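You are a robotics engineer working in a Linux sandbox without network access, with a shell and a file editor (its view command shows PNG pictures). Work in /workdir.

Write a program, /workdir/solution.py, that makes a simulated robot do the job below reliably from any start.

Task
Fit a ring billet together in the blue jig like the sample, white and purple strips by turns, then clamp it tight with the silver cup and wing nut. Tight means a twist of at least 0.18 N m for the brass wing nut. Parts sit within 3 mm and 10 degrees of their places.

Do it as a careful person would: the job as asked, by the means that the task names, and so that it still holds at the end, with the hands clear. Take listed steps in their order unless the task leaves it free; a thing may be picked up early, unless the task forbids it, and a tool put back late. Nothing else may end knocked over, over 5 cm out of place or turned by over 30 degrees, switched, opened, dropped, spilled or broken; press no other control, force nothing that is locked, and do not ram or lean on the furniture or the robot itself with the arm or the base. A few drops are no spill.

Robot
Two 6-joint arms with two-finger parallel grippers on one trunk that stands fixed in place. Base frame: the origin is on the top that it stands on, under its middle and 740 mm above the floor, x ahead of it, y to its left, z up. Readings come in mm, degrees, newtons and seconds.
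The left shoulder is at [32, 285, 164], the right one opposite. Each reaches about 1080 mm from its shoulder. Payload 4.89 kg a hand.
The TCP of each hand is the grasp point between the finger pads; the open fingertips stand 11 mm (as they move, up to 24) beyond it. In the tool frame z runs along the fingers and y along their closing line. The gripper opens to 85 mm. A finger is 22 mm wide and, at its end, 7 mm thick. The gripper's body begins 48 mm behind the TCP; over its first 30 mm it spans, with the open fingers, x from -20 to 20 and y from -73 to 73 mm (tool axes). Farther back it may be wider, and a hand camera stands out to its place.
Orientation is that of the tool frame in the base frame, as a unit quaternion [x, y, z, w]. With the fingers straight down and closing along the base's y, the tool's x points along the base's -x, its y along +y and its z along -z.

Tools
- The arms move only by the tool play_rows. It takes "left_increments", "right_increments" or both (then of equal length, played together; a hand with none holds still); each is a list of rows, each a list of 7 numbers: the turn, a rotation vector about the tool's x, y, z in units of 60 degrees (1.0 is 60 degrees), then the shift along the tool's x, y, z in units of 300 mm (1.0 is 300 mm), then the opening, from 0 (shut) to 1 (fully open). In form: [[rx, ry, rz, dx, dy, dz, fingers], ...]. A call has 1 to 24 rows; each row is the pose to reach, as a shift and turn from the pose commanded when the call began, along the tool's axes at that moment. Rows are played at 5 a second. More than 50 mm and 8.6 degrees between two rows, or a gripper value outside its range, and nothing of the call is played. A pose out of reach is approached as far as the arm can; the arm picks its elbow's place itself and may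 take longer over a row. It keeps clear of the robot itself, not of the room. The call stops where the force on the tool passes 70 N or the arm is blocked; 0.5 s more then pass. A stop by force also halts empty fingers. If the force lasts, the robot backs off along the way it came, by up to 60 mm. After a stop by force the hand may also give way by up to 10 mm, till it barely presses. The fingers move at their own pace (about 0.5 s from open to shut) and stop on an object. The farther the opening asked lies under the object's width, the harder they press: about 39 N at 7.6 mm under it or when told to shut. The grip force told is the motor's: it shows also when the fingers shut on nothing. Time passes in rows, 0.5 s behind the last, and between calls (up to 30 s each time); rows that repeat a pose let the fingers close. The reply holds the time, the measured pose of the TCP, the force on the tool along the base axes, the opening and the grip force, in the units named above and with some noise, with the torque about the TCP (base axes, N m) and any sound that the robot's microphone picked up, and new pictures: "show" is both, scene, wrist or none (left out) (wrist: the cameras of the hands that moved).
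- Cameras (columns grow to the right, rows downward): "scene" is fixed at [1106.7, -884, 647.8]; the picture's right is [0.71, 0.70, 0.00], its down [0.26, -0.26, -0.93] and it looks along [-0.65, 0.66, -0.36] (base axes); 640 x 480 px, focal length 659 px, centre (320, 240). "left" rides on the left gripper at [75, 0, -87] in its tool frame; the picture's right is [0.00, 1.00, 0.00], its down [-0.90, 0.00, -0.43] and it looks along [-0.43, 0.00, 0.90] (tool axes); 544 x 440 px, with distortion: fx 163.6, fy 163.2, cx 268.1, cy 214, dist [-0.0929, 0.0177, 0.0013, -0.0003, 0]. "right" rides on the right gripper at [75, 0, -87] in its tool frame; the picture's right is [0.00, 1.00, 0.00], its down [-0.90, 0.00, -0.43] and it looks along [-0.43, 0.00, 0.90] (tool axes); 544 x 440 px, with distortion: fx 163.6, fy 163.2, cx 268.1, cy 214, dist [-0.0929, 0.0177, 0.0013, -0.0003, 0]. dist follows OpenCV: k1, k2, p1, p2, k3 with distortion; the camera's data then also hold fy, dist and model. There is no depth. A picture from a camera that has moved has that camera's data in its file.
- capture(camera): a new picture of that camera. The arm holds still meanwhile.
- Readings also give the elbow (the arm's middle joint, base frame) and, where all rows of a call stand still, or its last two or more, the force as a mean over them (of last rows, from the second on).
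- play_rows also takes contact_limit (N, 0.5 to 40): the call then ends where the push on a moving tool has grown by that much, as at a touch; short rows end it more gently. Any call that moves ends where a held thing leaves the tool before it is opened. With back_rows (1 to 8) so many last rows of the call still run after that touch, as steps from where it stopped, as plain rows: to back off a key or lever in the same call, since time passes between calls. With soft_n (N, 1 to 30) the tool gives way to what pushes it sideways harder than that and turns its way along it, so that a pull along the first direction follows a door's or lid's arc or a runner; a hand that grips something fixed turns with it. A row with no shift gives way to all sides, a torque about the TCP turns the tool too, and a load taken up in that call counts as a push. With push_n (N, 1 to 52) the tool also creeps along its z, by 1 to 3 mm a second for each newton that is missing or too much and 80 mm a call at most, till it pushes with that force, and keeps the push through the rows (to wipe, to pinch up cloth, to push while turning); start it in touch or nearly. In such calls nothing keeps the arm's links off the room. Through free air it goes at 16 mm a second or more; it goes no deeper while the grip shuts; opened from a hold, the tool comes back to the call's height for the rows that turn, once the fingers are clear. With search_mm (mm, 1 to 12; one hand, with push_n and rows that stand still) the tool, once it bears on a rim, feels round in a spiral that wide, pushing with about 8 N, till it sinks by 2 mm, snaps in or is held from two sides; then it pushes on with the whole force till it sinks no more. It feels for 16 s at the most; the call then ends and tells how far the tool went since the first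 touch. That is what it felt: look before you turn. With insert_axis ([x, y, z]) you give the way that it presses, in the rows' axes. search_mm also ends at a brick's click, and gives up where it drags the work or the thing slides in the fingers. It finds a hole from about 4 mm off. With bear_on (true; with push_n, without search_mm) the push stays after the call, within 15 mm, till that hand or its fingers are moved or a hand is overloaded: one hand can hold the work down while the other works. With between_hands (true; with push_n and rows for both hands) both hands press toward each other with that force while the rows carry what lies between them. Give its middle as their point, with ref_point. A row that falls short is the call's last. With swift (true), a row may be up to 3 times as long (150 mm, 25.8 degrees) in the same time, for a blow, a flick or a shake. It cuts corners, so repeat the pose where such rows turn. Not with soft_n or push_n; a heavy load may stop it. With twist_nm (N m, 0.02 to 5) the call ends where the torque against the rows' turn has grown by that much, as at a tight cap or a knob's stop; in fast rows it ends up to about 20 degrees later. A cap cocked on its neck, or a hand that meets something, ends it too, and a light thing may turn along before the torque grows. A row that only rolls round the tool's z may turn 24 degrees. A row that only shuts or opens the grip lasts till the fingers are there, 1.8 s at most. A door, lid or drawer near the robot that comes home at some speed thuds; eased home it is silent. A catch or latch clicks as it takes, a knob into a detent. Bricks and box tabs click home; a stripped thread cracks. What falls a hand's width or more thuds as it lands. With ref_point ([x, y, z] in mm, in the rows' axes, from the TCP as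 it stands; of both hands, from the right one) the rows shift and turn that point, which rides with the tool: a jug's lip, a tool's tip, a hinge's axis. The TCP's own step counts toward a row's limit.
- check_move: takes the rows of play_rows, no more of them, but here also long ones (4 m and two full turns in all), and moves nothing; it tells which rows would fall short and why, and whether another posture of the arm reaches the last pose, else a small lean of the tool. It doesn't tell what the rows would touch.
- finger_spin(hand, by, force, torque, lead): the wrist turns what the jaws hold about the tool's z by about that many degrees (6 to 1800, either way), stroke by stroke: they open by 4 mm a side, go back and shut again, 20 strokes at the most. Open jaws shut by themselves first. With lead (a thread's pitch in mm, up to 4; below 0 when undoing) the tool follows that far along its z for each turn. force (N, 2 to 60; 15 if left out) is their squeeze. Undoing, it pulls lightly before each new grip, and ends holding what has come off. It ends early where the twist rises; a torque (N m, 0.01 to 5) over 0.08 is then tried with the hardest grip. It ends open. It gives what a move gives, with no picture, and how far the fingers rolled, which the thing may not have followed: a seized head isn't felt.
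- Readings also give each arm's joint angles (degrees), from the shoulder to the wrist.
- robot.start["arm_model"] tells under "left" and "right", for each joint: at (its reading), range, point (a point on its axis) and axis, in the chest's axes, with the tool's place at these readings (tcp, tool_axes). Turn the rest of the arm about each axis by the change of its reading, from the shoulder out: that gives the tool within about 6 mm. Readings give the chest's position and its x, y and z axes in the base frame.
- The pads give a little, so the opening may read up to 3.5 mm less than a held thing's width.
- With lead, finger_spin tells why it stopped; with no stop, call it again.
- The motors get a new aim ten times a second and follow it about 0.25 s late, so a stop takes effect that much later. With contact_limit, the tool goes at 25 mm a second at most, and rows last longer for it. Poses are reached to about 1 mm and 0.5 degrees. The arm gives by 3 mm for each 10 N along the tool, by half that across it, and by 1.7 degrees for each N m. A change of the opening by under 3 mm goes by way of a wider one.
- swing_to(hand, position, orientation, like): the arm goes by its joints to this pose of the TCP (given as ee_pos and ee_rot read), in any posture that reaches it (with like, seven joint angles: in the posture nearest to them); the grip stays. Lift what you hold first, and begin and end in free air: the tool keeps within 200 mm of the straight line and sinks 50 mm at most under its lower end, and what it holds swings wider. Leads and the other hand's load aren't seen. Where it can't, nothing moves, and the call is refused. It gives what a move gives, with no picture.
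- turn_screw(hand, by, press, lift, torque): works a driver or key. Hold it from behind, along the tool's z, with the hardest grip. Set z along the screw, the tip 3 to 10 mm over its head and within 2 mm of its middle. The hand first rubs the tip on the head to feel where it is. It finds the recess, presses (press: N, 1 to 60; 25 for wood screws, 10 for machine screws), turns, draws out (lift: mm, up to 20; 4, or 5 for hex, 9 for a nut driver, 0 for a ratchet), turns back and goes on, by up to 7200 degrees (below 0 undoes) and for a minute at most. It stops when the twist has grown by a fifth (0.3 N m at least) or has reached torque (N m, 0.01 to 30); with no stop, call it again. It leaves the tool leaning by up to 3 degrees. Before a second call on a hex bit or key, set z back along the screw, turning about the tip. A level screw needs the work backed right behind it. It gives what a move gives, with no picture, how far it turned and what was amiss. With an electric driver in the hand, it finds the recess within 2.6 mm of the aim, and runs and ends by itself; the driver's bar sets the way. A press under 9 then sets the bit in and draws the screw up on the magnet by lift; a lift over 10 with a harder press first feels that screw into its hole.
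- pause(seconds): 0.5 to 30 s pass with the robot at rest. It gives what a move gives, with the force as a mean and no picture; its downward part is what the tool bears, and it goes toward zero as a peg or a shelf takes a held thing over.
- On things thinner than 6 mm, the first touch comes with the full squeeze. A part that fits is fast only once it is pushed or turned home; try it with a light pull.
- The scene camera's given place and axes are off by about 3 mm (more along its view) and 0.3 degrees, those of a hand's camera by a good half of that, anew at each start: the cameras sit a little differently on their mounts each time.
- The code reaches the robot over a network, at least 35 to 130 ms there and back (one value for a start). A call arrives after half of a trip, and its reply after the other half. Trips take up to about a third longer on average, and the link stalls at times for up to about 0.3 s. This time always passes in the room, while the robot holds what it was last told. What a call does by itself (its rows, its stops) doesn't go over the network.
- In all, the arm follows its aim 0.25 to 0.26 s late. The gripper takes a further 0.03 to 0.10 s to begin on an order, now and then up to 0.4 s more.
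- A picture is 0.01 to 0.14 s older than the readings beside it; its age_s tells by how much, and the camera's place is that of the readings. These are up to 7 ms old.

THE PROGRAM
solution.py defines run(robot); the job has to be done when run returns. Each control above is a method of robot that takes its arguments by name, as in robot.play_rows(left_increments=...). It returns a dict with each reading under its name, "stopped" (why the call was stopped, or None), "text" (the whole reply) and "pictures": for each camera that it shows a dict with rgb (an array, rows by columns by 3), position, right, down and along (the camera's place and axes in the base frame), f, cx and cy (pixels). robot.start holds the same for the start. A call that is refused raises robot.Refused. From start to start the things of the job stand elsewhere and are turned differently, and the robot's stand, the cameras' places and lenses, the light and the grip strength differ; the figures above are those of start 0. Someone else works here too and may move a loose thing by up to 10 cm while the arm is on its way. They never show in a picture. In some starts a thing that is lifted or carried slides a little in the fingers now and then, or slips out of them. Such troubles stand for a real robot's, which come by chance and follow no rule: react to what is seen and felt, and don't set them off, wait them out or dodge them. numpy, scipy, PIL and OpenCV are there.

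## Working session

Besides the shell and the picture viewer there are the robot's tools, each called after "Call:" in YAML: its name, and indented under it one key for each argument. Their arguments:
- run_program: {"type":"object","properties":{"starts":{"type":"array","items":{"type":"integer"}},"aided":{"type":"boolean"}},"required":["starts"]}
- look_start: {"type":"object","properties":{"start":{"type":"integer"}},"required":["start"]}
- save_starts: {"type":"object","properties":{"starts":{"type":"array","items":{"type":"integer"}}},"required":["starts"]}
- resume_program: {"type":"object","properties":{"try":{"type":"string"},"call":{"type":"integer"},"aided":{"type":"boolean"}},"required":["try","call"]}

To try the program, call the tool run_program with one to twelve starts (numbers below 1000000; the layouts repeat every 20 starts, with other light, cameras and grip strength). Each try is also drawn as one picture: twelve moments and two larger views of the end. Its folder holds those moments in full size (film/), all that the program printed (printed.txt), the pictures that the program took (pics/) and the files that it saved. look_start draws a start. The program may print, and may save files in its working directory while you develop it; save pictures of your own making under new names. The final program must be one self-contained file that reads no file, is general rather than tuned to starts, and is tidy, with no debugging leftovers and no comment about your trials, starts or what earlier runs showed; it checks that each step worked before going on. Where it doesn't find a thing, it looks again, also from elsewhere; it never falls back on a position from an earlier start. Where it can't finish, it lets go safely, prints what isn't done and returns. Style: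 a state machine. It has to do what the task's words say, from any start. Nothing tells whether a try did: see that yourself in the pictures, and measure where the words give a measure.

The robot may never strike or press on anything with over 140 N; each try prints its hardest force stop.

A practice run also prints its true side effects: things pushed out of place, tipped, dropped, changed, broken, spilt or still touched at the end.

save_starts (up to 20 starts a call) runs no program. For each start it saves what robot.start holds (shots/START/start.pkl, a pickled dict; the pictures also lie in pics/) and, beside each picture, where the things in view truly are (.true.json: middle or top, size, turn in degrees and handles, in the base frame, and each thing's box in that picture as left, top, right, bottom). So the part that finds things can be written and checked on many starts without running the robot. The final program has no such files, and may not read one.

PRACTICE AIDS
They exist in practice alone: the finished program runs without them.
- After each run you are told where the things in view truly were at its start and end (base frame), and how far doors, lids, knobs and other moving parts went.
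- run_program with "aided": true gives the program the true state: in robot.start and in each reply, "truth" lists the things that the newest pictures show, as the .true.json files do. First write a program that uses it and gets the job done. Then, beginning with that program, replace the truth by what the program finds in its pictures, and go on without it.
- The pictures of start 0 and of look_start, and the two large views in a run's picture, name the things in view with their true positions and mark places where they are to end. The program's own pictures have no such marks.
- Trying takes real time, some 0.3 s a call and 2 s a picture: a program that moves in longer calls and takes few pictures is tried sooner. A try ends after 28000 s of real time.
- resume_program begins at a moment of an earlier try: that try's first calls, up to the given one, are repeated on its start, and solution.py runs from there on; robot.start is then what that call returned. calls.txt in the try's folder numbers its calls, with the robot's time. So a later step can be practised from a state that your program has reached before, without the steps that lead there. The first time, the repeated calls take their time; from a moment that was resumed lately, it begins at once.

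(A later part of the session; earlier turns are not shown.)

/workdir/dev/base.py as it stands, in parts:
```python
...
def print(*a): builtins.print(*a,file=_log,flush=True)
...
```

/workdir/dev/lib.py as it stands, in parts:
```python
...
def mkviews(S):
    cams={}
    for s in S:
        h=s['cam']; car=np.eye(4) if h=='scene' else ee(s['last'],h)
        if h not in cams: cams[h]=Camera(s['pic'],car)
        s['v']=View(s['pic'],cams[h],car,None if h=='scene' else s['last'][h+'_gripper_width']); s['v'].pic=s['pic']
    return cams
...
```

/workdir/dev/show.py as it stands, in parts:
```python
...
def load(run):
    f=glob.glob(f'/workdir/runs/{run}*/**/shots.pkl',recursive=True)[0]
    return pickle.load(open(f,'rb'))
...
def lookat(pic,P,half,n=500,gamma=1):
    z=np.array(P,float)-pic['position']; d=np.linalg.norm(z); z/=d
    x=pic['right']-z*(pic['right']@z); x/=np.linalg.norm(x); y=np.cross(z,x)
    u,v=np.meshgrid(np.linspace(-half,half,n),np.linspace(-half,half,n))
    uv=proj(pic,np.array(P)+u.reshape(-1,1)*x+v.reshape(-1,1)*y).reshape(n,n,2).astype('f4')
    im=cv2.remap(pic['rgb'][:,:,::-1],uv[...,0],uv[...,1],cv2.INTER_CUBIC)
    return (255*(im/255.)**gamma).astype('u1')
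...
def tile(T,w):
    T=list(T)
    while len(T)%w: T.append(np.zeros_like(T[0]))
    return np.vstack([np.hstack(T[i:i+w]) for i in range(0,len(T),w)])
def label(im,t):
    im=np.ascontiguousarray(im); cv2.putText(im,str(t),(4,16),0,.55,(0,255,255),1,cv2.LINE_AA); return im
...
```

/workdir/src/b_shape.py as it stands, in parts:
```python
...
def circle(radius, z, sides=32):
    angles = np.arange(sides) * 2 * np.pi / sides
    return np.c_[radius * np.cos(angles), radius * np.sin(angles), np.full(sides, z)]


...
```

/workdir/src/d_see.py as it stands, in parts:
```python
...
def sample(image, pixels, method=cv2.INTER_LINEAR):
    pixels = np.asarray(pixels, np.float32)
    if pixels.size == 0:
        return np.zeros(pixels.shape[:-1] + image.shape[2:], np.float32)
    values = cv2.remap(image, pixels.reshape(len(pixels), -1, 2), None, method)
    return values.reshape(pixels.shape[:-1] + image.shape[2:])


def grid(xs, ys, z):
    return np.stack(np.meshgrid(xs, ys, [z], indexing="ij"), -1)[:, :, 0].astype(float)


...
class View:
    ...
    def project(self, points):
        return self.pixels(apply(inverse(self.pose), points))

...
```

```bash
cd /workdir && cat src/c_things.py src/d_see.py
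```

```text
# ---------------------------------------------------------------------------------------------
# The things of the job.  A part's origin is the middle of its foot, and its z is its axis.
# ---------------------------------------------------------------------------------------------

BOARD_TOP, RACK_TOP = 9.0, 31.0
BOARD_SPAN, RACK_SPAN = ((-85, 85), (-240, 240)), ((-54, 44), (-225, -95))
RACK_HOLES = list(product((22, -32), (-115, -160, -205)))
SAMPLE_PLACE = (-50, 200, BOARD_TOP)
BENCH_SPAN = ((-330, 212), (-560, 560))

DISC_TOP, COLLAR_TOP, CUP_SEAT, NUT_SEAT, STUD_TOP = 16.0, 46.0, 82.0, 97.0, 110.0
CORE_LENGTH, STRIP_LENGTH, STRIP_SIDE, SLOT_RADIUS = 60.0, 74.0, 7.6, 14.4
THREAD_PITCH = 1.25

WING = np.array([(r, y, z) for r, z in ((7, 3.8), (19.5, 9.2), (20.7, 18), (19, 20), (13, 20), (7, 11.5))
                 for y in (-1.7, 1.7)])
TOOTH = np.array([(x, side * y, z) for x, y in ((10.1, 0.9), (17.3, 5.0), (17.9, 1.7))
                  for side in (-1, 1) for z in (0.4, CORE_LENGTH - 0.4)])

BOARD = Shape([box(*BOARD_SPAN, (0, BOARD_TOP)), box(*RACK_SPAN, (BOARD_TOP, RACK_TOP))], spacing=6)
SAMPLE = Shape([lathe((18.5, 0), (18.5, STRIP_LENGTH), sides=16)], spacing=3)
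JIG = Shape([lathe((56.5, 0), (58, 1.5), (58, DISC_TOP - 1.5), (56.5, DISC_TOP), sides=64),
             lathe((24, DISC_TOP), (24, COLLAR_TOP), sides=40),
             lathe((5, DISC_TOP), (5, 76), sides=16),
             lathe((3.9, 76), (3.9, STUD_TOP - 0.8), (3.1, STUD_TOP), sides=16)], spacing=3)
JIG_BULK = Shape([lathe((radius, 0), (radius, top), sides=16)
                  for radius, top in ((58.5, DISC_TOP), (24.2, COLLAR_TOP), (4.1, STUD_TOP))])
CORE = Shape([lathe((10.3, 0), (10.3, CORE_LENGTH), sides=36)]
             + [apply(turn(Z, angle), TOOTH) for angle in range(30, 360, 60)],
             rings=[(5.8, 0, -1), (5.8, CORE_LENGTH, 1)], spacing=2)
STRIP = Shape([box((-3.8, 3.8), (-3.8, 3.8), (0, STRIP_LENGTH))])
CUP = Shape([lathe((23.8, 0), (23.8, 14), (22.8, 15), sides=48)],
            rings=[(4.6, 15, 1), (22.8, 15, 1), (19.5, 0, -1)])
NUT = Shape([lathe((8, 0), (8, 12)), WING, WING * (-1, 1, 1)], rings=[(4.3, 0, -1), (4.3, 12, 1)])


def fingertip(opening):
    """How far the fingertips stand beyond the TCP; they swing on links 57 mm long."""
    return float(np.sqrt(57.15 ** 2 - (opening / 2 - 5.6) ** 2) - 32.75)


def finger_solids(opening):
    """The two pads, then the fingers' backs, their linkages and the palm, in the tool frame."""
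    half, tip = opening / 2, fingertip(opening)
    pad = np.vstack([box((-x, x), (half, half + 7), [tip - back])
                     for x, back in ((7, 0), (8.5, 0.3), (9.8, 1.2), (10.7, 2.5), (11, 4), (11, 38))])
    back = box((-7.5, 7.5), (half + 6, half + 13), (tip - 38, tip - 7))
    linkage = np.vstack([box((-14, 14), (half, half + 18), [tip - 38]),
                         box((-19, 19), (half + 1, half + 32), [tip - 47]),
                         box((-20, 20), (5, 70), [-80]),
                         box((-15, 15), [66 + half / 5], [-55])])
    return ([solid * (1, side, 1) for solid in (pad, back, linkage) for side in (-1, 1)]
            + [np.vstack([box((-20, 20), (-20, 20), [-48]), box((-20, 20), (-42, 42), (-78, -100))])])


def ramp(values, zero, one):
    return np.clip((values - zero) / (one - zero), 0, 1)


# Tints take a colour as log ratios to the bench's wood: lightness, red to green, blue to green.
def blue(light, red, cool):
    return ramp(cool - red, 0.7, 0.95)


def black(light, red, cool):
    return np.maximum(ramp(light, -0.6, -1.0), ramp(light, 0.1, -0.3) * ramp(cool - red, 0.2, 0.4))


def silver(light, red, cool):
    return ramp(cool, 0.1, 0.22) * ramp(red, -0.05, -0.15) * ramp(light, -1.0, -0.7)


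def brass(light, red, cool):
    return np.maximum(ramp(cool, 0.0, -0.15), ramp(red, -0.03, -0.12) * ramp(cool - 0.2 * light, 0.22, 0.12))


def purple(light, red, cool):
    return ramp(cool + red, 0.3, 0.55)


def pale(light, red, cool):
    return ramp(red, 0.02, -0.1) * ramp(cool, 0.3, 0.2) * ramp(light, -1.0, -0.6)


def spun(lies, period, step):
    return [turn(Z, angle) @ lie for lie in lies for angle in range(0, period, step)]


class Kind:
    """A kind of part: its shape, its tint and the ways in which it can come to rest."""

    def __init__(self, name, shape, tint, rests):
        self.name, self.shape, self.tint, self.rests = name, shape, tint, rests


UPRIGHT = [np.eye(4)]
STRIP_RESTS = (spun(UPRIGHT, 90, 15) + spun([turn(X, 90)], 180, 5)
               + spun([turn(X, tilt) for tilt in (82, 72, 60, 45, 25)], 360, 8))
CORE_KIND = Kind("core", CORE, black,
                 spun(UPRIGHT, 60, 10) + spun([turn(Y, 90)], 180, 8) + spun([turn(Y, 76)], 360, 12))
WHITE_KIND = Kind("white strip", STRIP, pale, STRIP_RESTS)
PURPLE_KIND = Kind("purple strip", STRIP, purple, STRIP_RESTS)
CUP_KIND = Kind("cup", CUP, silver,
                UPRIGHT + [turn(X, 180)] + spun([turn(X, 22), turn(X, 158)], 360, 30) + spun([turn(X, 90)], 360, 12))
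NUT_KIND = Kind("wing nut", NUT, brass,
                spun(UPRIGHT, 180, 10)
                + spun([turn(Y, 18), turn(X, 128)] + [turn(X, 90) @ turn(Z, roll) for roll in (-18, 18)], 360, 12))


# ---------------------------------------------------------------------------------------------
# Seeing
# ---------------------------------------------------------------------------------------------

def sample(image, pixels, method=cv2.INTER_LINEAR):
    pixels = np.asarray(pixels, np.float32)
    if pixels.size == 0:
        return np.zeros(pixels.shape[:-1] + image.shape[2:], np.float32)
    values = cv2.remap(image, pixels.reshape(len(pixels), -1, 2), None, method)
    return values.reshape(pixels.shape[:-1] + image.shape[2:])


def grid(xs, ys, z):
    return np.stack(np.meshgrid(xs, ys, [z], indexing="ij"), -1)[:, :, 0].astype(float)


def camera_pose(picture):
    axes = Rotation.from_matrix(np.c_[picture["right"], picture["down"], picture["along"]])
    return pose_of(picture["position"], axes.as_matrix())


class Camera:
    """A camera's pose on its carrier, which is a tool or the base; calibration improves it."""

    def __init__(self, picture, carrier):
        self.mount = inverse(carrier) @ camera_pose(picture)


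class View:
    """A picture, with the pose of its camera's carrier and the opening of the fingers in it."""

    def __init__(self, picture, camera, carrier, opening=None):
        self.camera, self.carrier, self.opening = camera, carrier, opening
        self.focal = np.array([picture["f"], picture.get("fy", picture["f"])])
        self.centre = np.array([picture["cx"], picture["cy"]]) - 0.5
        self.distortion = picture.get("dist", np.zeros(5))
        self.image = cv2.GaussianBlur(np.asarray(picture["rgb"], np.float32), (0, 0), 0.6)
        self.fingers = [] if opening is None else [(Shape(finger_solids(opening)), carrier)]

    @property
    def pose(self):
        return self.carrier @ self.camera.mount

    def pixels(self, local):
        x, y = np.clip(local[..., :2] / np.maximum(local[..., 2:], 1.0), -5, 5).T
        k1, k2, p1, p2, k3 = self.distortion
        r = x * x + y * y
        gain = 1 + r * (k1 + r * (k2 + r * k3))
        bent = np.array([x * gain + 2 * p1 * x * y + p2 * (r + 2 * x * x),
                         y * gain + 2 * p2 * x * y + p1 * (r + 2 * y * y)])
        return bent.T * self.focal + self.centre

    def project(self, points):
        return self.pixels(apply(inverse(self.pose), points))

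    def frames(self, pixels):
        return ((pixels > 4) & (pixels < np.array(self.image.shape[1::-1]) - 5)).all(-1)

    def sees(self, points, bodies):
        seen = self.frames(self.project(points))
        for shape, pose in bodies:
            back = inverse(pose)
            seen &= ~shape.hides(apply(back, points), apply(back, self.pose[:3, 3]), grow=-0.6)
        return seen

    def outline(self, shape, pose, bodies, fingers=True):
        """The shape's edges that neither the bodies nor the fingers hide, in its own frame."""
        points, along = shape.outline(apply(inverse(pose), self.pose[:3, 3]))
        seen = self.sees(apply(pose, points), bodies + self.fingers * fingers)
        return points[seen], along[seen]

    def trace(self, points, along, local_pose):
        """The pixels of edge points and the edges' normals there."""
        pixels = self.pixels(apply(local_pose, points))
        return pixels, unit(self.pixels(apply(local_pose, points + 0.1 * along)) - pixels)[:, ::-1] * (1, -1)

    def cover(self, bodies, grow=0):
        mask = np.zeros(self.image.shape[:2], np.uint8)
        for shape, pose in bodies:
            for corners in shape.solids:
                hull = cv2.convexHull(self.project(apply(pose, corners)).round().astype(np.int32))
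                cv2.fillConvexPoly(mask, hull, 1)
        return cv2.dilate(mask, np.ones((2 * grow + 1,) * 2, np.uint8))

    @cached_property
    def wood(self):
        """The bench's colour in this picture, which stands for the light and the colour cast."""
        pixels = self.project(grid(np.arange(100, 440, 15), np.arange(-520, 520, 15), 0)).reshape(-1, 2)
        pixels = pixels[self.frames(pixels)]
        colours = sample(self.image, pixels[sample(self.cover(self.fingers, 3), pixels) == 0]) + 4
        colours = colours[colours[:, 1] > 0.6 * np.median(colours[:, 1])]
        redness = colours[:, 0] / colours[:, 1]
        return np.median(colours[redness >= np.percentile(redness, 35)], axis=0)

    @cached_property
    def tones(self):
        red, green, cool = np.log((self.image + 4) / self.wood).transpose(2, 0, 1)
        return np.dstack([(red + green) / 2, red - green, cool - green]).astype(np.float32)

    def tinted(self, tint):
        return tint(*self.tones.transpose(2, 0, 1))

    @cached_property
    def contrast(self):
        """The step from pixel to pixel that counts as half an edge."""
        return 0.07 * float(self.wood[1])

    @cached_property
    def grain(self):
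        """Edge strength from 0 to 1, as a vector at twice the angle of the edge's normal."""
        dx, dy = (cv2.Scharr(self.image, -1, *order, scale=1 / 32) for order in ((1, 0), (0, 1)))
        xx, yy, xy = (dx * dx).sum(2), (dy * dy).sum(2), (dx * dy).sum(2)
        field = np.dstack([xx - yy, 2 * xy]) / (xx + yy + self.contrast ** 2)[..., None]
        return cv2.GaussianBlur(field, (0, 0), 0.6)

    def find_edges(self, pixels, normals, reach):
        """The offset of the likeliest edge along each normal, and its strength from 0 to 1."""
        steps = np.arange(-reach - 1, reach + 1.1, 0.5)
        profile = sample(self.image, pixels[:, None] + steps[:, None] * normals[:, None], cv2.INTER_CUBIC)
        slope = np.linalg.norm(profile[:, 2:] - profile[:, :-2], axis=2)
        steps, before, peak, after = steps[2:-2], slope[:, :-2], slope[:, 1:-1], slope[:, 2:]
        strength = ((peak >= before) & (peak >= after)) * peak / (peak + 2 * self.contrast)
        best = np.arange(len(pixels)), np.argmax(strength * np.exp(-0.5 * (steps / reach) ** 2), axis=1)
        bend = np.minimum(before - 2 * peak + after, -1e-6)[best]
        offsets = steps[best[1]] + 0.5 * np.clip(0.5 * (before - after)[best] / bend, -0.5, 0.5)
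        agreement = (sample(self.grain, pixels + offsets[:, None] * normals) * doubled(normals)).sum(1)
        return offsets, np.sqrt(strength[best] * np.clip(agreement, 0, 1))


def doubled(normals):
    return np.c_[normals[:, 0] ** 2 - normals[:, 1] ** 2, 2 * normals[:, 0] * normals[:, 1]]


def adjust(sightings, spreads, reaches):
    """The unknowns that lay model edges best on picture edges, within the spreads expected.

    A sighting is a view, a function that gives the edges in it, and a function that gives their
    pose in the camera's frame; both functions take the unknowns.
    """
    spreads = np.asarray(spreads, float)
    unknowns = np.zeros(len(spreads))
    for reach in reaches:
        misses, weights, slopes = [], [], []
        for view, edges_at, pose_at in sightings:
            points, along = edges_at(unknowns)
            pixels, normals = view.trace(points, along, pose_at(unknowns))
            offsets, strengths = view.find_edges(pixels, normals, reach)
            moved = [view.pixels(apply(pose_at(unknowns + step), points)) for step in np.eye(len(spreads)) * 0.01]
            slopes.append(((np.array(moved) - pixels) * normals).sum(2).T / 0.01)
            misses.append(offsets)
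            weights.append(strengths ** 2)
        misses, weights, slopes = np.concatenate(misses), np.concatenate(weights), np.vstack(slopes)
        step = np.zeros(len(spreads))
        for scale in (1.0, 0.5, 0.25, 0.2, 0.2):
            weighted = slopes.T * weights / (1 + ((misses - slopes @ step) / (scale * reach)) ** 2)
            step = np.linalg.solve(weighted @ slopes + np.diag(spreads ** -2.0),
                                   weighted @ misses - unknowns / spreads ** 2)
        unknowns = unknowns + step
    return unknowns


def fit(shape, pose, views, bodies, spreads=(3, 3, 3, 8, 8, 8), reaches=(3, 2, 2, 1.5), axes=np.eye(3)):
    """The pose near the given one that fits the views; spreads are shifts and turns along axes."""
    pivot = pose_of(apply(pose, shape.middle), axes)
    from_pivot = inverse(pivot) @ pose

    def moved(step):
        return nudge(pivot, step) @ from_pivot

    return moved(adjust([(view,
                          lambda step, view=view: view.outline(shape, moved(step), bodies),
                          lambda step, back=inverse(view.pose): back @ moved(step))
                         for view in views], spreads, reaches))


def support(shape, pose, views, bodies):
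    """How well the views bear out the shape's edges at this pose, from 0 to 1."""
    total, count = 0.0, 20
    for view in views:
        pixels, normals = view.trace(*view.outline(shape, pose, bodies), inverse(view.pose) @ pose)
        offsets, strengths = view.find_edges(pixels, normals, 1.5)
        total += (strengths * np.exp(-0.5 * (offsets / 0.7) ** 2)).sum()
        count += len(offsets)
    return total / count


def tint_share(tint, shape, pose, views, bodies):
    """The share of the shape's picture that has the tint."""
    total, count = 0.0, 5
    for view in views:
        tones = view.tones[view.cover([(shape, pose)]) > view.cover(bodies + view.fingers)]
        total += tint(*tones.T).sum()
        count += len(tones)
    return total / count


def locate(kind, spot, floors, views, bodies, reach, tries):
    """The best pose of a part that rests within reach of the spot, and the score of that pose."""
    steps = np.arange(-reach, reach + 1, 1.5)
    shifts = np.array(list(product(steps, steps, np.arange(min(floors), max(floors) + 1, 4.4))))
    guesses = []
    for rest in kind.rests:
        middle = apply(rest, kind.shape.middle)
        pose = shift(spot[0] - middle[0], spot[1] - middle[1], -apply(rest, kind.shape.corners)[:, 2].min()) @ rest
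        scores, count = np.zeros(len(shifts)), 10
        for view in views:
            points, along = view.outline(kind.shape, shift(z=max(floors)) @ pose, bodies)
            thinned = np.linspace(0, len(points) - 1, min(len(points), 90)).astype(int)
            pixels, normals = view.trace(points[thinned], along[thinned], inverse(view.pose) @ pose)
            centre = apply(pose, kind.shape.middle)
            slides = view.project(centre + shifts) - view.project(centre)
            scores += sample(view.grain, slides[:, None] + pixels).reshape(len(shifts), -1) @ doubled(normals).ravel()
            count += len(pixels)
        guesses.append((scores.max() / count, shift(*shifts[scores.argmax()]) @ pose))
    guesses.sort(key=lambda guess: -guess[0])
    poses = [fit(kind.shape, pose, views, bodies, reaches=(2.5, 2, 2, 1.5, 1.5)) for _, pose in guesses[:tries]]
    return max(((pose, support(kind.shape, pose, views, bodies)) for pose in poses), key=lambda found: found[1])


def plan_map(views, layer, points):
    """The mean over the views of a picture layer at a grid of points."""
    seen = [view.frames(view.project(points)) & (sample(view.cover(view.fingers, 3), view.project(points)) == 0)
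            for view in views]
    values = [sample(layer(view), view.project(points)) for view in views]
    return (np.sum(np.multiply(values, seen), 0) / np.maximum(np.sum(seen, 0), 1)).astype(np.float32)


def find_jig(views):
    points = grid(np.arange(40, 620, 2), np.arange(-520, 520, 2), BOARD_TOP + DISC_TOP)
    radii = np.linalg.norm(grid(np.arange(-70, 71, 2), np.arange(-70, 71, 2), 0), axis=2)
    ring = 1.0 * ((radii > 30) & (radii < 58)) - 1.0 * ((radii > 62) & (radii < 70))
    scores = cv2.filter2D(plan_map(views, lambda view: view.tinted(blue), points), -1, ring / (ring > 0).sum())
    if scores.max() < 0.3:
        return None
    pose = shift(*points.reshape(-1, 3)[scores.argmax(), :2], BOARD_TOP)
    return fit(JIG, pose, views, [], (5, 5, 0.01, 0.01, 0.01, 0.01), (4, 3, 2))


def within(points, span, margin=0.0):
    lows, highs = np.transpose(span)
    return ((points[..., :2] > lows - margin) & (points[..., :2] < highs + margin)).all(-1)


def find_board(views):
    points = grid(np.arange(0, 640, 4), np.arange(-560, 560, 4), BOARD_TOP)
    layout = plan_map(views, lambda view: view.tinted(pale) * ramp(view.tones[..., 0], -0.1, 0.15)
                      + view.tinted(blue) - 0.5, points)
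    around = grid(np.arange(-280, 281, 4), np.arange(-280, 281, 4), 0)
    guesses = []
    for angle in range(0, 360, 3):
        local = apply(turn(Z, -angle), around)
        pattern = 2.0 * (within(local, BOARD_SPAN) & ~within(local, RACK_SPAN)) - within(local, BOARD_SPAN, 24)
        scores = cv2.filter2D(layout, -1, pattern / np.abs(pattern).sum(), borderType=cv2.BORDER_CONSTANT)
        guesses.append((scores.max(), angle, *points.reshape(-1, 3)[scores.argmax(), :2]))
    score, angle, x, y = max(guesses)
    if score < 0.15:
        return None
    return fit(BOARD, shift(x, y) @ turn(Z, angle), views, [], (8, 8, 0.01, 0.01, 0.01, 2), (6, 4, 3, 2))


def calibrate(camera, views, board, jig):
    """Correct a hand camera's mount from the board, the jig and its own fingers; returns both poses."""
    def sighting(view, shape, pose, bodies, own_step, fingers=True):
        edges = view.outline(shape, pose, bodies, fingers)
        return view, lambda _: edges, lambda x: inverse(nudge(view.pose, x[:6])) @ nudge(pose, own_step(x))

    for reaches in ((7, 5, 4, 3), (3, 2, 2, 1.5, 1.5)):
        standing = [(JIG_BULK, jig), (SAMPLE, board @ shift(*SAMPLE_PLACE))]
        sightings = [sighting(view, BOARD, board, standing, lambda x: [x[6], x[7], 0, 0, 0, x[8]]) for view in views]
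        sightings += [sighting(view, JIG, jig, [(BOARD, board)], lambda x: [x[9], x[10], 0, 0, 0, 0]) for view in views]
        x = adjust(sightings, [3, 3, 3, 0.5, 0.5, 0.5, 5, 5, 1, 5, 5], reaches)
        camera.mount = nudge(camera.mount, x[:6])
        board, jig = nudge(board, [x[6], x[7], 0, 0, 0, x[8]]), nudge(jig, [x[9], x[10], 0, 0, 0, 0])
    return board, jig
```

```bash
cd /workdir && cat dev/base.py dev/show.py dev/lib.py dev/t6.py
```

```text
import numpy as np, cv2, pickle, os, sys, time
from scipy.spatial.transform import Rotation as Rot
np.set_printoptions(precision=2,suppress=True,linewidth=200)
DOWN=np.diag([-1.,1,-1])
def rz(d): return Rot.from_euler('z',d,degrees=True).as_matrix()
def ry(d): return Rot.from_euler('y',d,degrees=True).as_matrix()
def rx(d): return Rot.from_euler('x',d,degrees=True).as_matrix()
class Bot:
    def __init__(s,robot):
        s.r=robot; s.last=robot.start; s.op={h:1.0 if robot.start[h+'_gripper_width']>84 else (0.0 if robot.start[h+'_grasp_force']>1 else robot.start[h+'_gripper_width']/85) for h in('left','right')}; s.shots=[]
    def pose(s,h):
        return np.array(s.last[h+'_ee_pos'],float),Rot.from_quat(s.last[h+'_ee_rot']).as_matrix()
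    def play(s,h,rows,**k):
        s.last=s.r.play_rows(**{h+'_increments':[[float(x) for x in r] for r in rows]},**k)
        return s.last
    def move(s,h,p=None,R=None,op=None,step=40,turn=8,hold=0,**k):
        if op is not None: s.op[h]=op/85
        while True:
            p0,R0=s.pose(h)
            if p is None: p=p0
            if R is None: R=R0
            d=R0.T@(np.array(p,float)-p0); w=Rot.from_matrix(R0.T@R).as_rotvec(degrees=True)
            n=int(max(1,np.ceil(np.linalg.norm(d)/step),np.ceil(np.linalg.norm(w)/turn)))
            rows=[[*(w*i/n/60),*(d*i/n/300),s.op[h]] for i in range(1,min(n,24)+1)]
            rows=(rows+[rows[-1]]*hold)[:24]
            r=s.play(h,rows,**k)
            if n<=24 or r['stopped']: return r
    def grip(s,h,op,n=2):
        s.op[h]=op/85
        return s.play(h,[[0]*6+[s.op[h]]]*n)
    def cap(s,c,tag=''):
        r=s.r.capture(camera=c)
        s.shots.append(dict(tag=tag,cam=c,pic=r['pictures'][c],rep={k:v for k,v in r.items() if k!='pictures'},last={k:v for k,v in s.last.items() if k!='pictures'}))
        pickle.dump(s.shots,open('shots.pkl','wb'))
        return r
def find(truth,name): return [t for t in truth if name in t['name']]
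import builtins
_log=open('log.txt','w')
def print(*a): builtins.print(*a,file=_log,flush=True)
def extra(r):
    return [l.replace("the force on the tool changed by as much as was asked; the commanded pose now lies on the row's line, as far along as the tool got",'CL') for l in r['text'].split('\n') if not any(l.startswith(k) for k in('time_s','left_','right_','chest','left joints','right joints'))]
def st(b,h,tag):
    r=b.last; print(tag,r['time_s'],b.pose(h)[0],'F',r[h+'_ft_force'],'T',r[h+'_wrist_torque'],'w',r[h+'_gripper_width'],r[h+'_grasp_force'],extra(r))
def tr(T,*names):
    print('   ',[(n,[int(x) for x in t['centre']],t['yaw'],t['tilt']) for n in names for t in find(T,n)])
import sys,pickle,cv2,numpy as np,glob
def load(run):
    f=glob.glob(f'/workdir/runs/{run}*/**/shots.pkl',recursive=True)[0]
    return pickle.load(open(f,'rb'))
def proj(pic,P):
    P=np.atleast_2d(P)-pic['position']
    x=P@pic['right']/(P@pic['along']);y=P@pic['down']/(P@pic['along'])
    k1,k2,p1,p2,k3=pic.get('dist',[0]*5); r=x*x+y*y; g=1+k1*r+k2*r*r+k3*r**3
    return np.c_[(x*g+2*p1*x*y+p2*(r+2*x*x))*pic['f']+pic['cx']-.5,(y*g+p1*(r+2*y*y)+2*p2*x*y)*pic.get('fy',pic['f'])+pic['cy']-.5]
def lookat(pic,P,half,n=500,gamma=1):
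    z=np.array(P,float)-pic['position']; d=np.linalg.norm(z); z/=d
    x=pic['right']-z*(pic['right']@z); x/=np.linalg.norm(x); y=np.cross(z,x)
    u,v=np.meshgrid(np.linspace(-half,half,n),np.linspace(-half,half,n))
    uv=proj(pic,np.array(P)+u.reshape(-1,1)*x+v.reshape(-1,1)*y).reshape(n,n,2).astype('f4')
    im=cv2.remap(pic['rgb'][:,:,::-1],uv[...,0],uv[...,1],cv2.INTER_CUBIC)
    return (255*(im/255.)**gamma).astype('u1')
def ortho(pic,P,half,n=500,gamma=1,ax=(0,1,0),ay=(1,0,0),grid=0):
    u,v=np.meshgrid(np.linspace(-half,half,n),np.linspace(-half,half,n))
    uv=proj(pic,np.array(P)+u.reshape(-1,1)*np.array(ax)+v.reshape(-1,1)*np.array(ay)).reshape(n,n,2).astype('f4')
    im=cv2.remap(pic['rgb'][:,:,::-1],uv[...,0],uv[...,1],cv2.INTER_CUBIC)
    im=(255*(im/255.)**gamma).astype('u1')
    if grid:
        g=[int(round((t+half)/(2*half)*(n-1))) for t in np.arange(-(half//grid)*grid,half+.01,grid)]
        for a in g:
            for c in g: cv2.circle(im,(a,c),1,(0,255,0),-1)
        cv2.circle(im,(n//2,n//2),2,(0,0,255),-1)
    return im
def tile(T,w):
    T=list(T)
    while len(T)%w: T.append(np.zeros_like(T[0]))
    return np.vstack([np.hstack(T[i:i+w]) for i in range(0,len(T),w)])
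def label(im,t):
    im=np.ascontiguousarray(im); cv2.putText(im,str(t),(4,16),0,.55,(0,255,255),1,cv2.LINE_AA); return im
if __name__=='__main__':
    S=load(sys.argv[1]); idx=eval(sys.argv[2]) if len(sys.argv)>2 else range(len(S))
    cv2.imwrite('/workdir/v/a.png',tile([label(cv2.resize(S[i]['pic']['rgb'][:,:,::-1],(544,440)),f"{i} {S[i]['tag']}") for i in idx],3))
import os; os.environ['OMP_NUM_THREADS']='1'; os.environ['OPENBLAS_NUM_THREADS']='1'
import glob,time,sys,pickle
from show import *
for f in sorted(glob.glob('/workdir/src/*.py')): exec(compile(open(f).read(),f,'exec'))
np.set_printoptions(precision=2,suppress=True,linewidth=200)
def ee(last,h): return pose_of(last[h+'_ee_pos'],Rotation.from_quat(last[h+'_ee_rot']).as_matrix())
def mkviews(S):
    cams={}
    for s in S:
        h=s['cam']; car=np.eye(4) if h=='scene' else ee(s['last'],h)
        if h not in cams: cams[h]=Camera(s['pic'],car)
        s['v']=View(s['pic'],cams[h],car,None if h=='scene' else s['last'][h+'_gripper_width']); s['v'].pic=s['pic']
    return cams
def aspic(v): return dict(v.pic,position=v.pose[:3,3],right=v.pose[:3,0],down=v.pose[:3,1],along=v.pose[:3,2])
def overlay(v,shape,pose,bodies=[],n=300,gamma=.8,half=None,fingers=True):
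    P,_=v.outline(shape,pose,bodies,fingers); uv=v.project(apply(pose,P)); C=v.project(apply(pose,shape.corners)); c=(C.min(0)+C.max(0))/2; half=half or (C.max(0)-C.min(0)).max()*.6+6
    k=n/2/half; M=np.array([[k,0,n/2-k*c[0]],[0,k,n/2-k*c[1]]])
    im=cv2.warpAffine(v.pic['rgb'][:,:,::-1].copy(),M,(n,n),flags=cv2.INTER_CUBIC); im=(255*(im/255.)**gamma).astype('u1')
    for p in uv*k+M[:,2]:
        if 0<=p[0]<n-1 and 0<=p[1]<n-1: cv2.circle(im,tuple(p.round().astype(int)),1,(0,255,0),-1)
    return im
from lib import *
T=[];F=[]
for run in ('004_start1','004_start4','009_start23','009_start25','009_start28','009_start34','009_start36','009_start39'):
    S=load(run); cams=mkviews(S)
    sv=[s['v'] for s in S if s['tag']=='survey' and s['cam']!='scene'] or [S[0]['v'],S[8]['v']]
    t=time.time(); jig=find_jig(sv); board=find_board(sv); print(run,jig[:3,3],board[:3,3],heading(board[:,0]),time.time()-t)
    for h in HANDS:
        V=[s['v'] for s in S if s['cam']==h and s['tag'] in('cal','survey')]; m0=cams[h].mount; t=time.time()
        b,j=calibrate(cams[h],V,board,jig); d=inverse(m0)@cams[h].mount
        pads=Shape(finger_solids(85)[:4],spacing=1); hid=[(Shape(finger_solids(85)[4:]),None)]
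        f=[inverse(v.carrier)@ (lambda v: (setattr(v,'f0',v.fingers),setattr(v,'fingers',[]),fit(pads,v.carrier,[v],[(hid[0][0],v.carrier)],(3,3,.001,.001,.001,.001),(2,2,1.5),axes=v.carrier[:3,:3]),setattr(v,'fingers',v.f0))[2])(v) for v in V]
        f=np.array([x[:2,3] for x in f])
        print('  ',h,d[:3,3],turn_of(d),b[:2,3],round(heading(b[:,0]),2),j[:2,3],round(time.time()-t,1),'fingers',f.mean(0),f.std(0))
    T.append(overlay(V[1],Shape(finger_solids(85)[0:4:2],spacing=1),V[1].carrier,fingers=False,n=350))
cv2.imwrite('/workdir/v/a.png',tile(T,4))
```

View /workdir/start0/pics/000_scene.png

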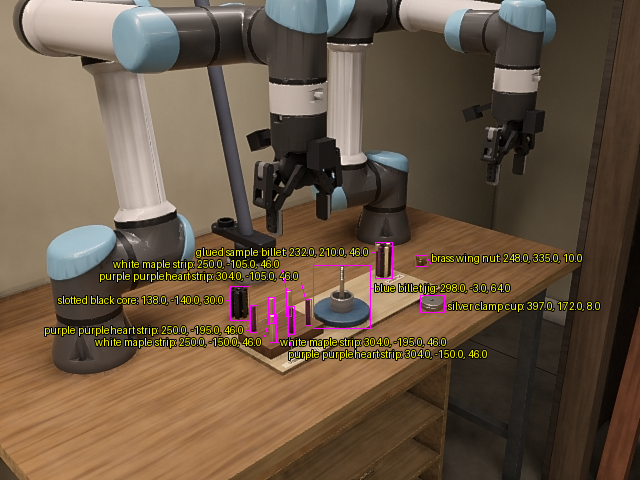

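```bash
cd /workdir/dev && cat > t7.py <<'EOF'
from lib import *
T=[]
for run in ('009_start23','009_start25','009_start28','009_start34','009_start36','009_start39'):
    S=load(run); cams=mkviews(S)
    print([ (s['tag'],s['cam']) for s in S] if run.endswith('23') else '')
    for s in S:
        if s['tag']=='survey' and s['cam']!='scene':
            print(run,s['cam'],s['v'].wood)
            T.append(label(s['pic']['rgb'][:,:,::-1].copy(),run))
cv2.imwrite('/workdir/v/a.png',tile(T[:6],2))
cv2.imwrite('/workdir/v/b.png',tile(T[6:],2))
EOF
python3 t7.py
```

```text
[('survey', 'left'), ('survey', 'right'), ('survey', 'scene'), ('cal', 'right'), ('cal', 'right'), ('cal', 'right'), ('cal', 'right'), ('strip', 'right'), ('strip', 'right'), ('cal', 'left'), ('cal', 'left'), ('cal', 'left'), ('cal', 'left'), ('core', 'left'), ('core', 'left'), ('core', 'left'), ('core', 'left'), ('cup', 'left'), ('cup', 'left'), ('cup', 'left'), ('cup', 'left'), ('nut', 'left'), ('nut', 'left'), ('nut', 'left'), ('nut', 'left'), ('end', 'scene')]
009_start23 left [174.79 141.08 102.81]
009_start23 right [152.07 121.3   87.73]

009_start25 left [146.64 114.04  82.25]
009_start25 right [153.31 123.04  92.11]

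009_start28 left [146.56 119.21  89.31]
009_start28 right [196.36 156.3  117.11]

009_start34 left [148.49 118.13  85.19]
009_start34 right [152.14 118.09  85.52]

009_start36 left [139.93 106.71  75.25]
009_start36 right [150.34 116.58  81.49]

009_start39 left [136.31 113.2   85.84]
009_start39 right [147.67 117.9   86.85]
```

View /workdir/v/a.png

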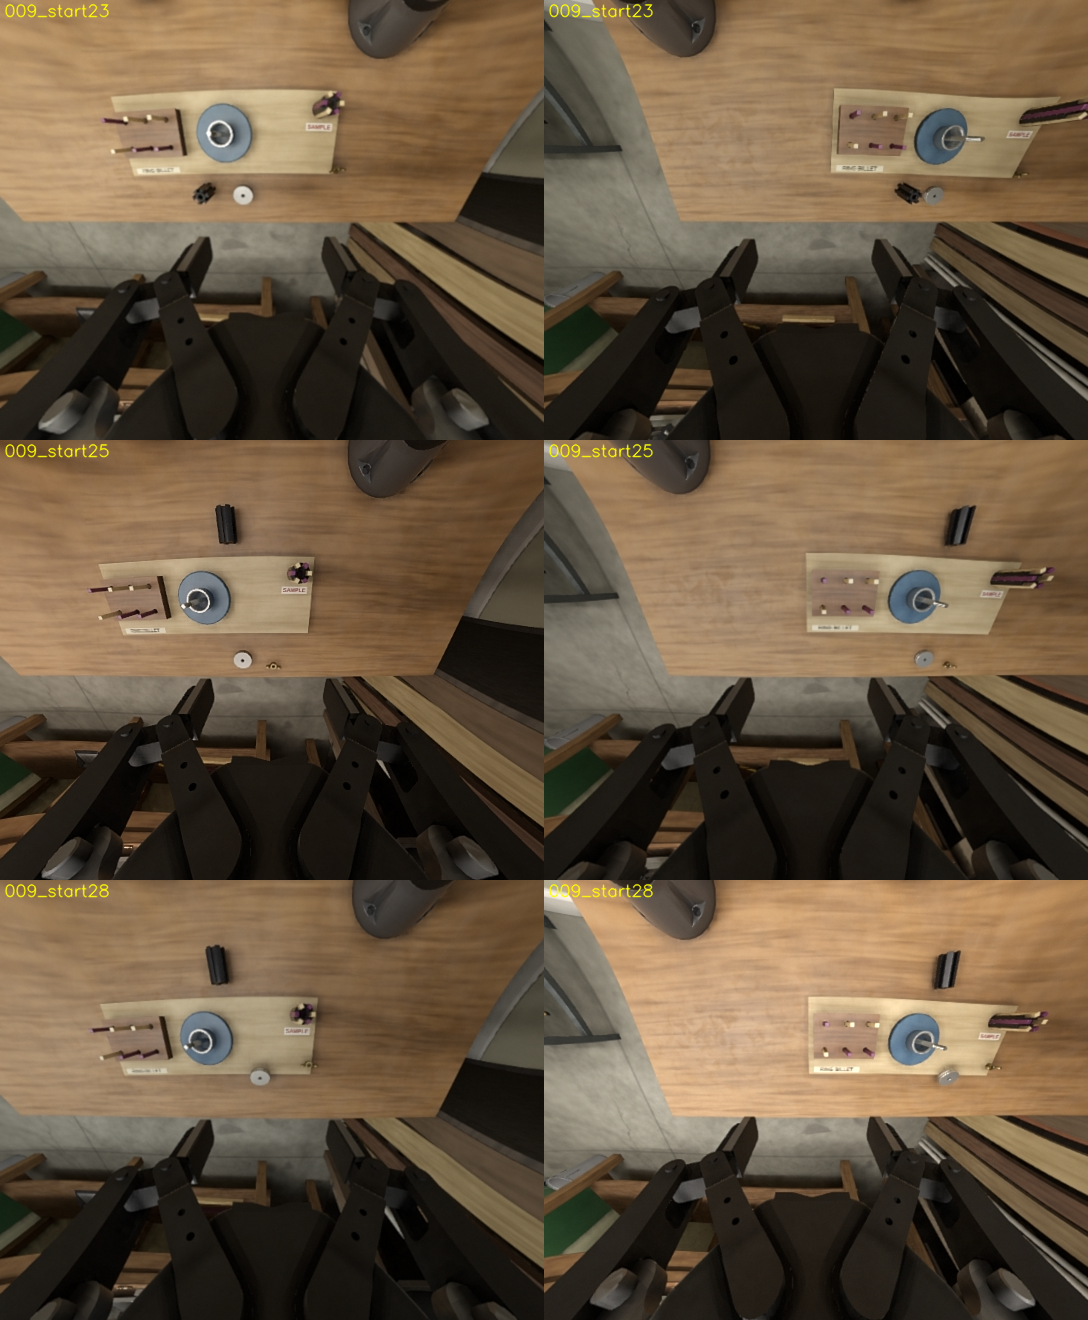

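```bash
cd /workdir/dev && cat >> lib.py <<'EOF'
def tru(s,name): return [t for t in s['rep'].get('truth',[]) if name in t['name']]
RUNS=('009_start23','009_start25','009_start28','009_start34','009_start36','009_start39')
EOF
cat > t7.py <<'EOF'
from lib import *
S=load(RUNS[0]); print(S[2]['rep']['truth'])
for run in RUNS:
    S=load(run); cams=mkviews(S)
    for s in S[:4]:
        v=s['v']; out=[]
        c=np.array(tru(S[2],'jig')[0]['centre']); 
        P=circle(45,25)+[c[0],c[1],0]
        out.append(('jig',np.median(sample(v.tones,v.project(P)),0)))
        sm=np.array(tru(S[2],'sample')[0]['centre']); b=sm-[-50,200,0]
        P=grid(np.arange(-70,70,10),np.arange(70,150,10),9).reshape(-1,3)+[b[0],b[1],0]
        out.append(('board',np.median(sample(v.tones,v.project(P)),0)))
        P=grid(np.arange(-40,40,10),np.arange(-210,-110,10),31).reshape(-1,3)+[b[0],b[1],0]
        out.append(('rack',np.median(sample(v.tones,v.project(P)),0)))
        print(run,s['cam'],v.wood,*[f'{a} {b}' for a,b in out])
EOF
python3 t7.py
```

```text
[{'name': 'blue billet jig', 'centre': [282.0, 110.0, 64.0], 'size': [116.0, 116.0, 110.0], 'yaw': 90.0, 'tilt': 0, 'foot_top_z': [9.0, 119.0]}, {'name': 'slotted black core', 'centre': [407.0, 54.0, 30.0], 'size': [35.0, 36.0, 60.0], 'yaw': -109.0, 'tilt': 0, 'foot_top_z': [0.0, 60.0]}, {'name': 'white maple strip', 'centre': [304.0, -95.0, 46.0], 'size': [8.0, 8.0, 74.0], 'yaw': 90.0, 'tilt': 0, 'foot_top_z': [9.0, 83.0]}, {'name': 'purple purpleheart strip', 'centre': [304.0, -50.0, 46.0], 'size': [8.0, 8.0, 74.0], 'yaw': 90.0, 'tilt': 0, 'foot_top_z': [9.0, 83.0]}, {'name': 'white maple strip', 'centre': [250.0, -50.0, 46.0], 'size': [8.0, 8.0, 74.0], 'yaw': 90.0, 'tilt': 0, 'foot_top_z': [9.0, 83.0]}, {'name': 'purple purpleheart strip',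 'centre': [304.0, -5.0, 46.0], 'size': [8.0, 8.0, 74.0], 'yaw': 90.0, 'tilt': 0, 'foot_top_z': [9.0, 83.0]}, {'name': 'white maple strip', 'centre': [250.0, -5.0, 46.0], 'size': [8.0, 8.0, 74.0], 'yaw': 90.0, 'tilt': 0, 'foot_top_z': [9.0, 83.0]}, {'name': 'purple purpleheart strip', 'centre': [250.0, -95.0, 46.0], 'size': [8.0, 8.0, 74.0], 'yaw': 90.0, 'tilt': 0, 'foot_top_z': [9.0, 83.0]}, {'name': 'silver clamp cup', 'centre': [420.0, 141.0, 8.0], 'size': [47.0, 48.0, 15.0], 'yaw': 126.0, 'tilt': 0, 'foot_top_z': [0.0, 15.0]}, {'name': 'brass wing nut', 'centre': [357.0, 361.0, 12.0], 'size': [41.0, 16.0, 20.0], 'yaw': -80.0, 'tilt': 16, 'foot_top_z': [-3.0, 27.0]}, {'name': 'glued sample billet', 'centre': [232.0, 310.0, 46.0], 'size': [36.0, 36.0, 74.0], 'yaw': 90.0, 'tilt': 0, 'foot_top_z': [9.0, 83.0]}, {'name': 'ring billet board', 'centre': [282.0, 110.0, 16.0], 'size': [480.0, 170.0, 31.0], 'yaw': 90.0, 'tilt': 0, 'foot_top_z': [0.0, 31.0]}]
009_start23 left [174.79 141.08 102.81] jig [-0.08 -0.31  0.37] board [ 0.21 -0.11  0.07] rack [-0.02 -0.02  0.11]
009_start23 right [152.07 121.3   87.73] jig [-0.43 -0.45  0.45] board [ 0.13 -0.1   0.04] rack [-0.1  -0.01  0.09]
009_start23 scene [156.51 124.89  84.31] jig [-0.36 -0.46  0.52] board [ 0.16 -0.13  0.12] rack [-0.17  0.03  0.05]
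009_start23 right [142.88 113.99  83.  ] jig [-0.39 -0.39  0.41] board [ 0.17 -0.11  0.04] rack [-0.1  -0.05  0.15]
009_start25 left [146.64 114.04  82.25] jig [-0.01 -0.32  0.39] board [ 0.27 -0.13  0.1 ] rack [ 0.06 -0.04  0.14]
009_start25 right [153.31 123.04  92.11] jig [-0.32 -0.44  0.44] board [ 0.19 -0.12  0.05] rack [-0.05 -0.03  0.12]
009_start25 scene [144.91 111.78  75.63] jig [-0.31 -0.51  0.55] board [ 0.27 -0.16  0.14] rack [-0.1   0.03  0.05]
009_start25 right [150.69 120.71  88.33] jig [-0.34 -0.41  0.45] board [ 0.2  -0.12  0.08] rack [-0.11 -0.04  0.16]
009_start28 left [146.56 119.21  89.31] jig [-0.13 -0.33  0.38] board [ 0.23 -0.11  0.08] rack [-0.01 -0.02  0.12]
009_start28 right [196.36 156.3  117.11] jig [-0.36 -0.43  0.43] board [ 0.14 -0.1   0.03] rack [-0.06 -0.02  0.1 ]
009_start28 scene [129.63  94.17  63.97] jig [-0.33 -0.51  0.54] board [ 0.27 -0.15  0.13] rack [-0.11  0.03  0.04]
009_start28 right [185.8  145.58 106.21] jig [-0.36 -0.4   0.44] board [ 0.19 -0.12  0.06] rack [-0.15 -0.06  0.18]
009_start34 left [148.49 118.13  85.19] jig [-0.1  -0.32  0.38] board [ 0.24 -0.12  0.08] rack [-0.   -0.03  0.12]
009_start34 right [152.14 118.09  85.52] jig [-0.33 -0.44  0.45] board [ 0.19 -0.12  0.04] rack [-0.04 -0.02  0.11]
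009_start34 scene [162.2  126.09  84.86] jig [-0.33 -0.52  0.55] board [ 0.27 -0.15  0.13] rack [-0.14  0.04  0.04]
009_start34 right [154.29 119.98  85.41] jig [-0.36 -0.4   0.44] board [ 0.19 -0.12  0.08] rack [-0.13 -0.05  0.17]
009_start36 left [139.93 106.71  75.25] jig [ 0.01 -0.35  0.41] board [ 0.38 -0.14  0.09] rack [ 0.   -0.01  0.1 ]
009_start36 right [150.34 116.58  81.49] jig [-0.08 -0.38  0.43] board [ 0.34 -0.14  0.1 ] rack [-0.11 -0.01  0.12]
009_start36 scene [130.19 100.12  67.06] jig [-0.06 -0.26  0.33] board [ 0.46 -0.17  0.15] rack [-0.04  0.02  0.05]
009_start36 right [157.88 122.88  88.14] jig [-0.25 -0.38  0.42] board [ 0.24 -0.13  0.06] rack [-0.16 -0.05  0.14]
009_start39 left [136.31 113.2   85.84] jig [-0.1  -0.35  0.39] board [ 0.31 -0.11  0.07] rack [ 0.03 -0.01  0.1 ]
009_start39 right [147.67 117.9   86.85] jig [-0.28 -0.43  0.45] board [ 0.24 -0.12  0.07] rack [-0.06 -0.04  0.14]
009_start39 scene [85.85 62.37 39.45] jig [-0.27 -0.53  0.58] board [ 0.38 -0.17  0.17] rack [-0.14  0.03  0.06]
009_start39 right [130.44 104.56  80.53] jig [-0.38 -0.41  0.39] board [ 0.21 -0.11  0.02] rack [-0.1  -0.04  0.11]
```

```bash
cd /workdir/dev && sed -i 's/return ramp(cool - red, 0.7, 0.95)/return ramp(cool - red, 0.45, 0.62)/' ../src/c_things.py && python3 t6.py; cat > t8.py <<'EOF'
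from lib import *
T=[]
for run in RUNS:
    S=load(run); cams=mkviews(S)
    for name,half in (('core',45),('cup',40),('nut',30)):
        c=np.array(tru(S[2],name)[0]['centre']) if tru(S[2],name) else np.array(tru(S[0],name)[0]['centre'])
        for s in S[:3]+[s for s in S if s['tag']==name][:1]:
            T.append(lookat(s['pic'],c,half,130))
cv2.imwrite('/workdir/v/b.png',tile(T,12))
EOF
python3 t8.py
```

```text
004_start1 [286.05  58.79   9.  ] [282.    60.99  -0.  ] -0.01634505610660582 0.8230035305023193
   left [-1.35  0.68 -1.62] [-0.16  0.36 -0.17] [282.27  62.37] 0.3 [282.11  60.01] 0.4 fingers [0.25 0.12] [0.09 0.05]
   right [ 0.38 -3.95 -4.66] [-0.12  0.22 -0.18] [282.16  62.29] 0.13 [281.96  59.95] 0.4 fingers [ 0.61 -0.43] [0.12 0.04]
004_start4 [331.04  61.5    9.  ] [331.1   64.24   0.  ] 0.11172648642817601 0.7301764488220215
   left [-1.91 -1.51 -4.66] [0.05 0.19 0.05] [332.34  62.48] 0.12 [332.07  60.  ] 0.4 fingers [ 0.81 -0.25] [0.07 0.03]
   right [-0.89  0.22  2.18] [-0.03 -0.19  0.07] [332.38  62.9 ] 0.03 [332.1   60.05] 0.4 fingers [ 0.09 -0.13] [0.06 0.06]
009_start23 [281.24 113.03   9.  ] [281.07 114.42   0.  ] -0.2729634502341193 0.7523589134216309
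   left [-0.26  1.42 -5.04] [-0.06  0.28 -0.17] [282.22 112.54] 0.09 [282.03 110.01] 0.2 fingers [0.36 0.01] [0.08 0.08]
   right [-2.95  0.72  2.1 ] [-0.12  0.17 -0.28] [281.91 111.65] 0.08 [281.76 109.92] 0.2 fingers [0.78 0.04] [0.09 0.09]
009_start25 [332.91  60.88   9.  ] [330.27  60.6    0.  ] 0.13364962920919055 0.7398505210876465
   left [-0.65 -0.61 -4.6 ] [-0.22  0.1   0.37] [331.82  62.08] -0.14 [331.78  60.05] 0.3 fingers [ 0.48 -0.36] [0.12 0.08]
   right [ 1.02 -0.07  0.37] [-0.21 -0.17  0.16] [332.17  61.64] -0.09 [332.02  59.99] 0.3 fingers [0.19 0.11] [0.08 0.05]
009_start28 [331.6   61.72   9.  ] [331.69  61.64  -0.  ] -0.08544474604582498 0.6869072914123535
   left [-2.18 -1.13 -1.33] [-0.15  0.15 -0.19] [332.18  62.55] 0.05 [332.03  60.19] 0.3 fingers [ 0.72 -0.09] [0.09 0.06]
   right [-0.47  1.29 -4.31] [-0.24 -0.14 -0.06] [332.02  62.01] 0.09 [331.98  59.88] 0.2 fingers [0.31 0.08] [0.11 0.05]
009_start34 [353.2   48.91   9.  ] [332.13  58.97  -0.  ] 0.04392203224435579 0.7358193397521973
   left [ 0.05  0.52 -1.37] [-0.11 -0.08  0.23] [332.11  62.56] -0.21 [353.03  49.95] 0.3 fingers [ 0.29 -0.41] [0.1  0.03]
   right [ 2.16 -0.56 -1.43] [-0.15  0.01 -0.03] [331.99  62.06] 0.07 [353.    49.97] 0.2 fingers [0.57 0.17] [0.09 0.05]
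009_start36 [270.36 -67.5    9.  ] [283.43 -37.96  -0.  ] -0.1881416206533946 0.741894006729126
   left [ 0.48  1.64 -4.7 ] [-0.27  0.08  0.16] [282.23 -37.18] -0.11 [268.92 -68.87] 0.2 fingers [ 0.43 -0.69] [0.09 0.03]
   right [-1.34 -2.38 -3.38] [-0.12 -0.13 -0.05] [282.31 -37.48] 0.08 [269.12 -69.18] 0.3 fingers [ 0.32 -0.44] [0.06 0.05]
009_start39 [248.45  20.06   9.  ] [280.34   8.9   -0.  ] -0.05525164394630878 0.7208442687988281
   left [0.55 1.8  0.7 ] [-0.1   0.2   0.14] [282.19  12.04] -0.02 [249.94  21.02] 0.2 fingers [ 0.72 -0.41] [0.08 0.06]
   right [ 0.4   0.21 -0.49] [-0.2   0.03  0.04] [282.34  11.63] -0.05 [250.12  20.96] 0.2 fingers [0.5  0.04] [0.1  0.02]
```

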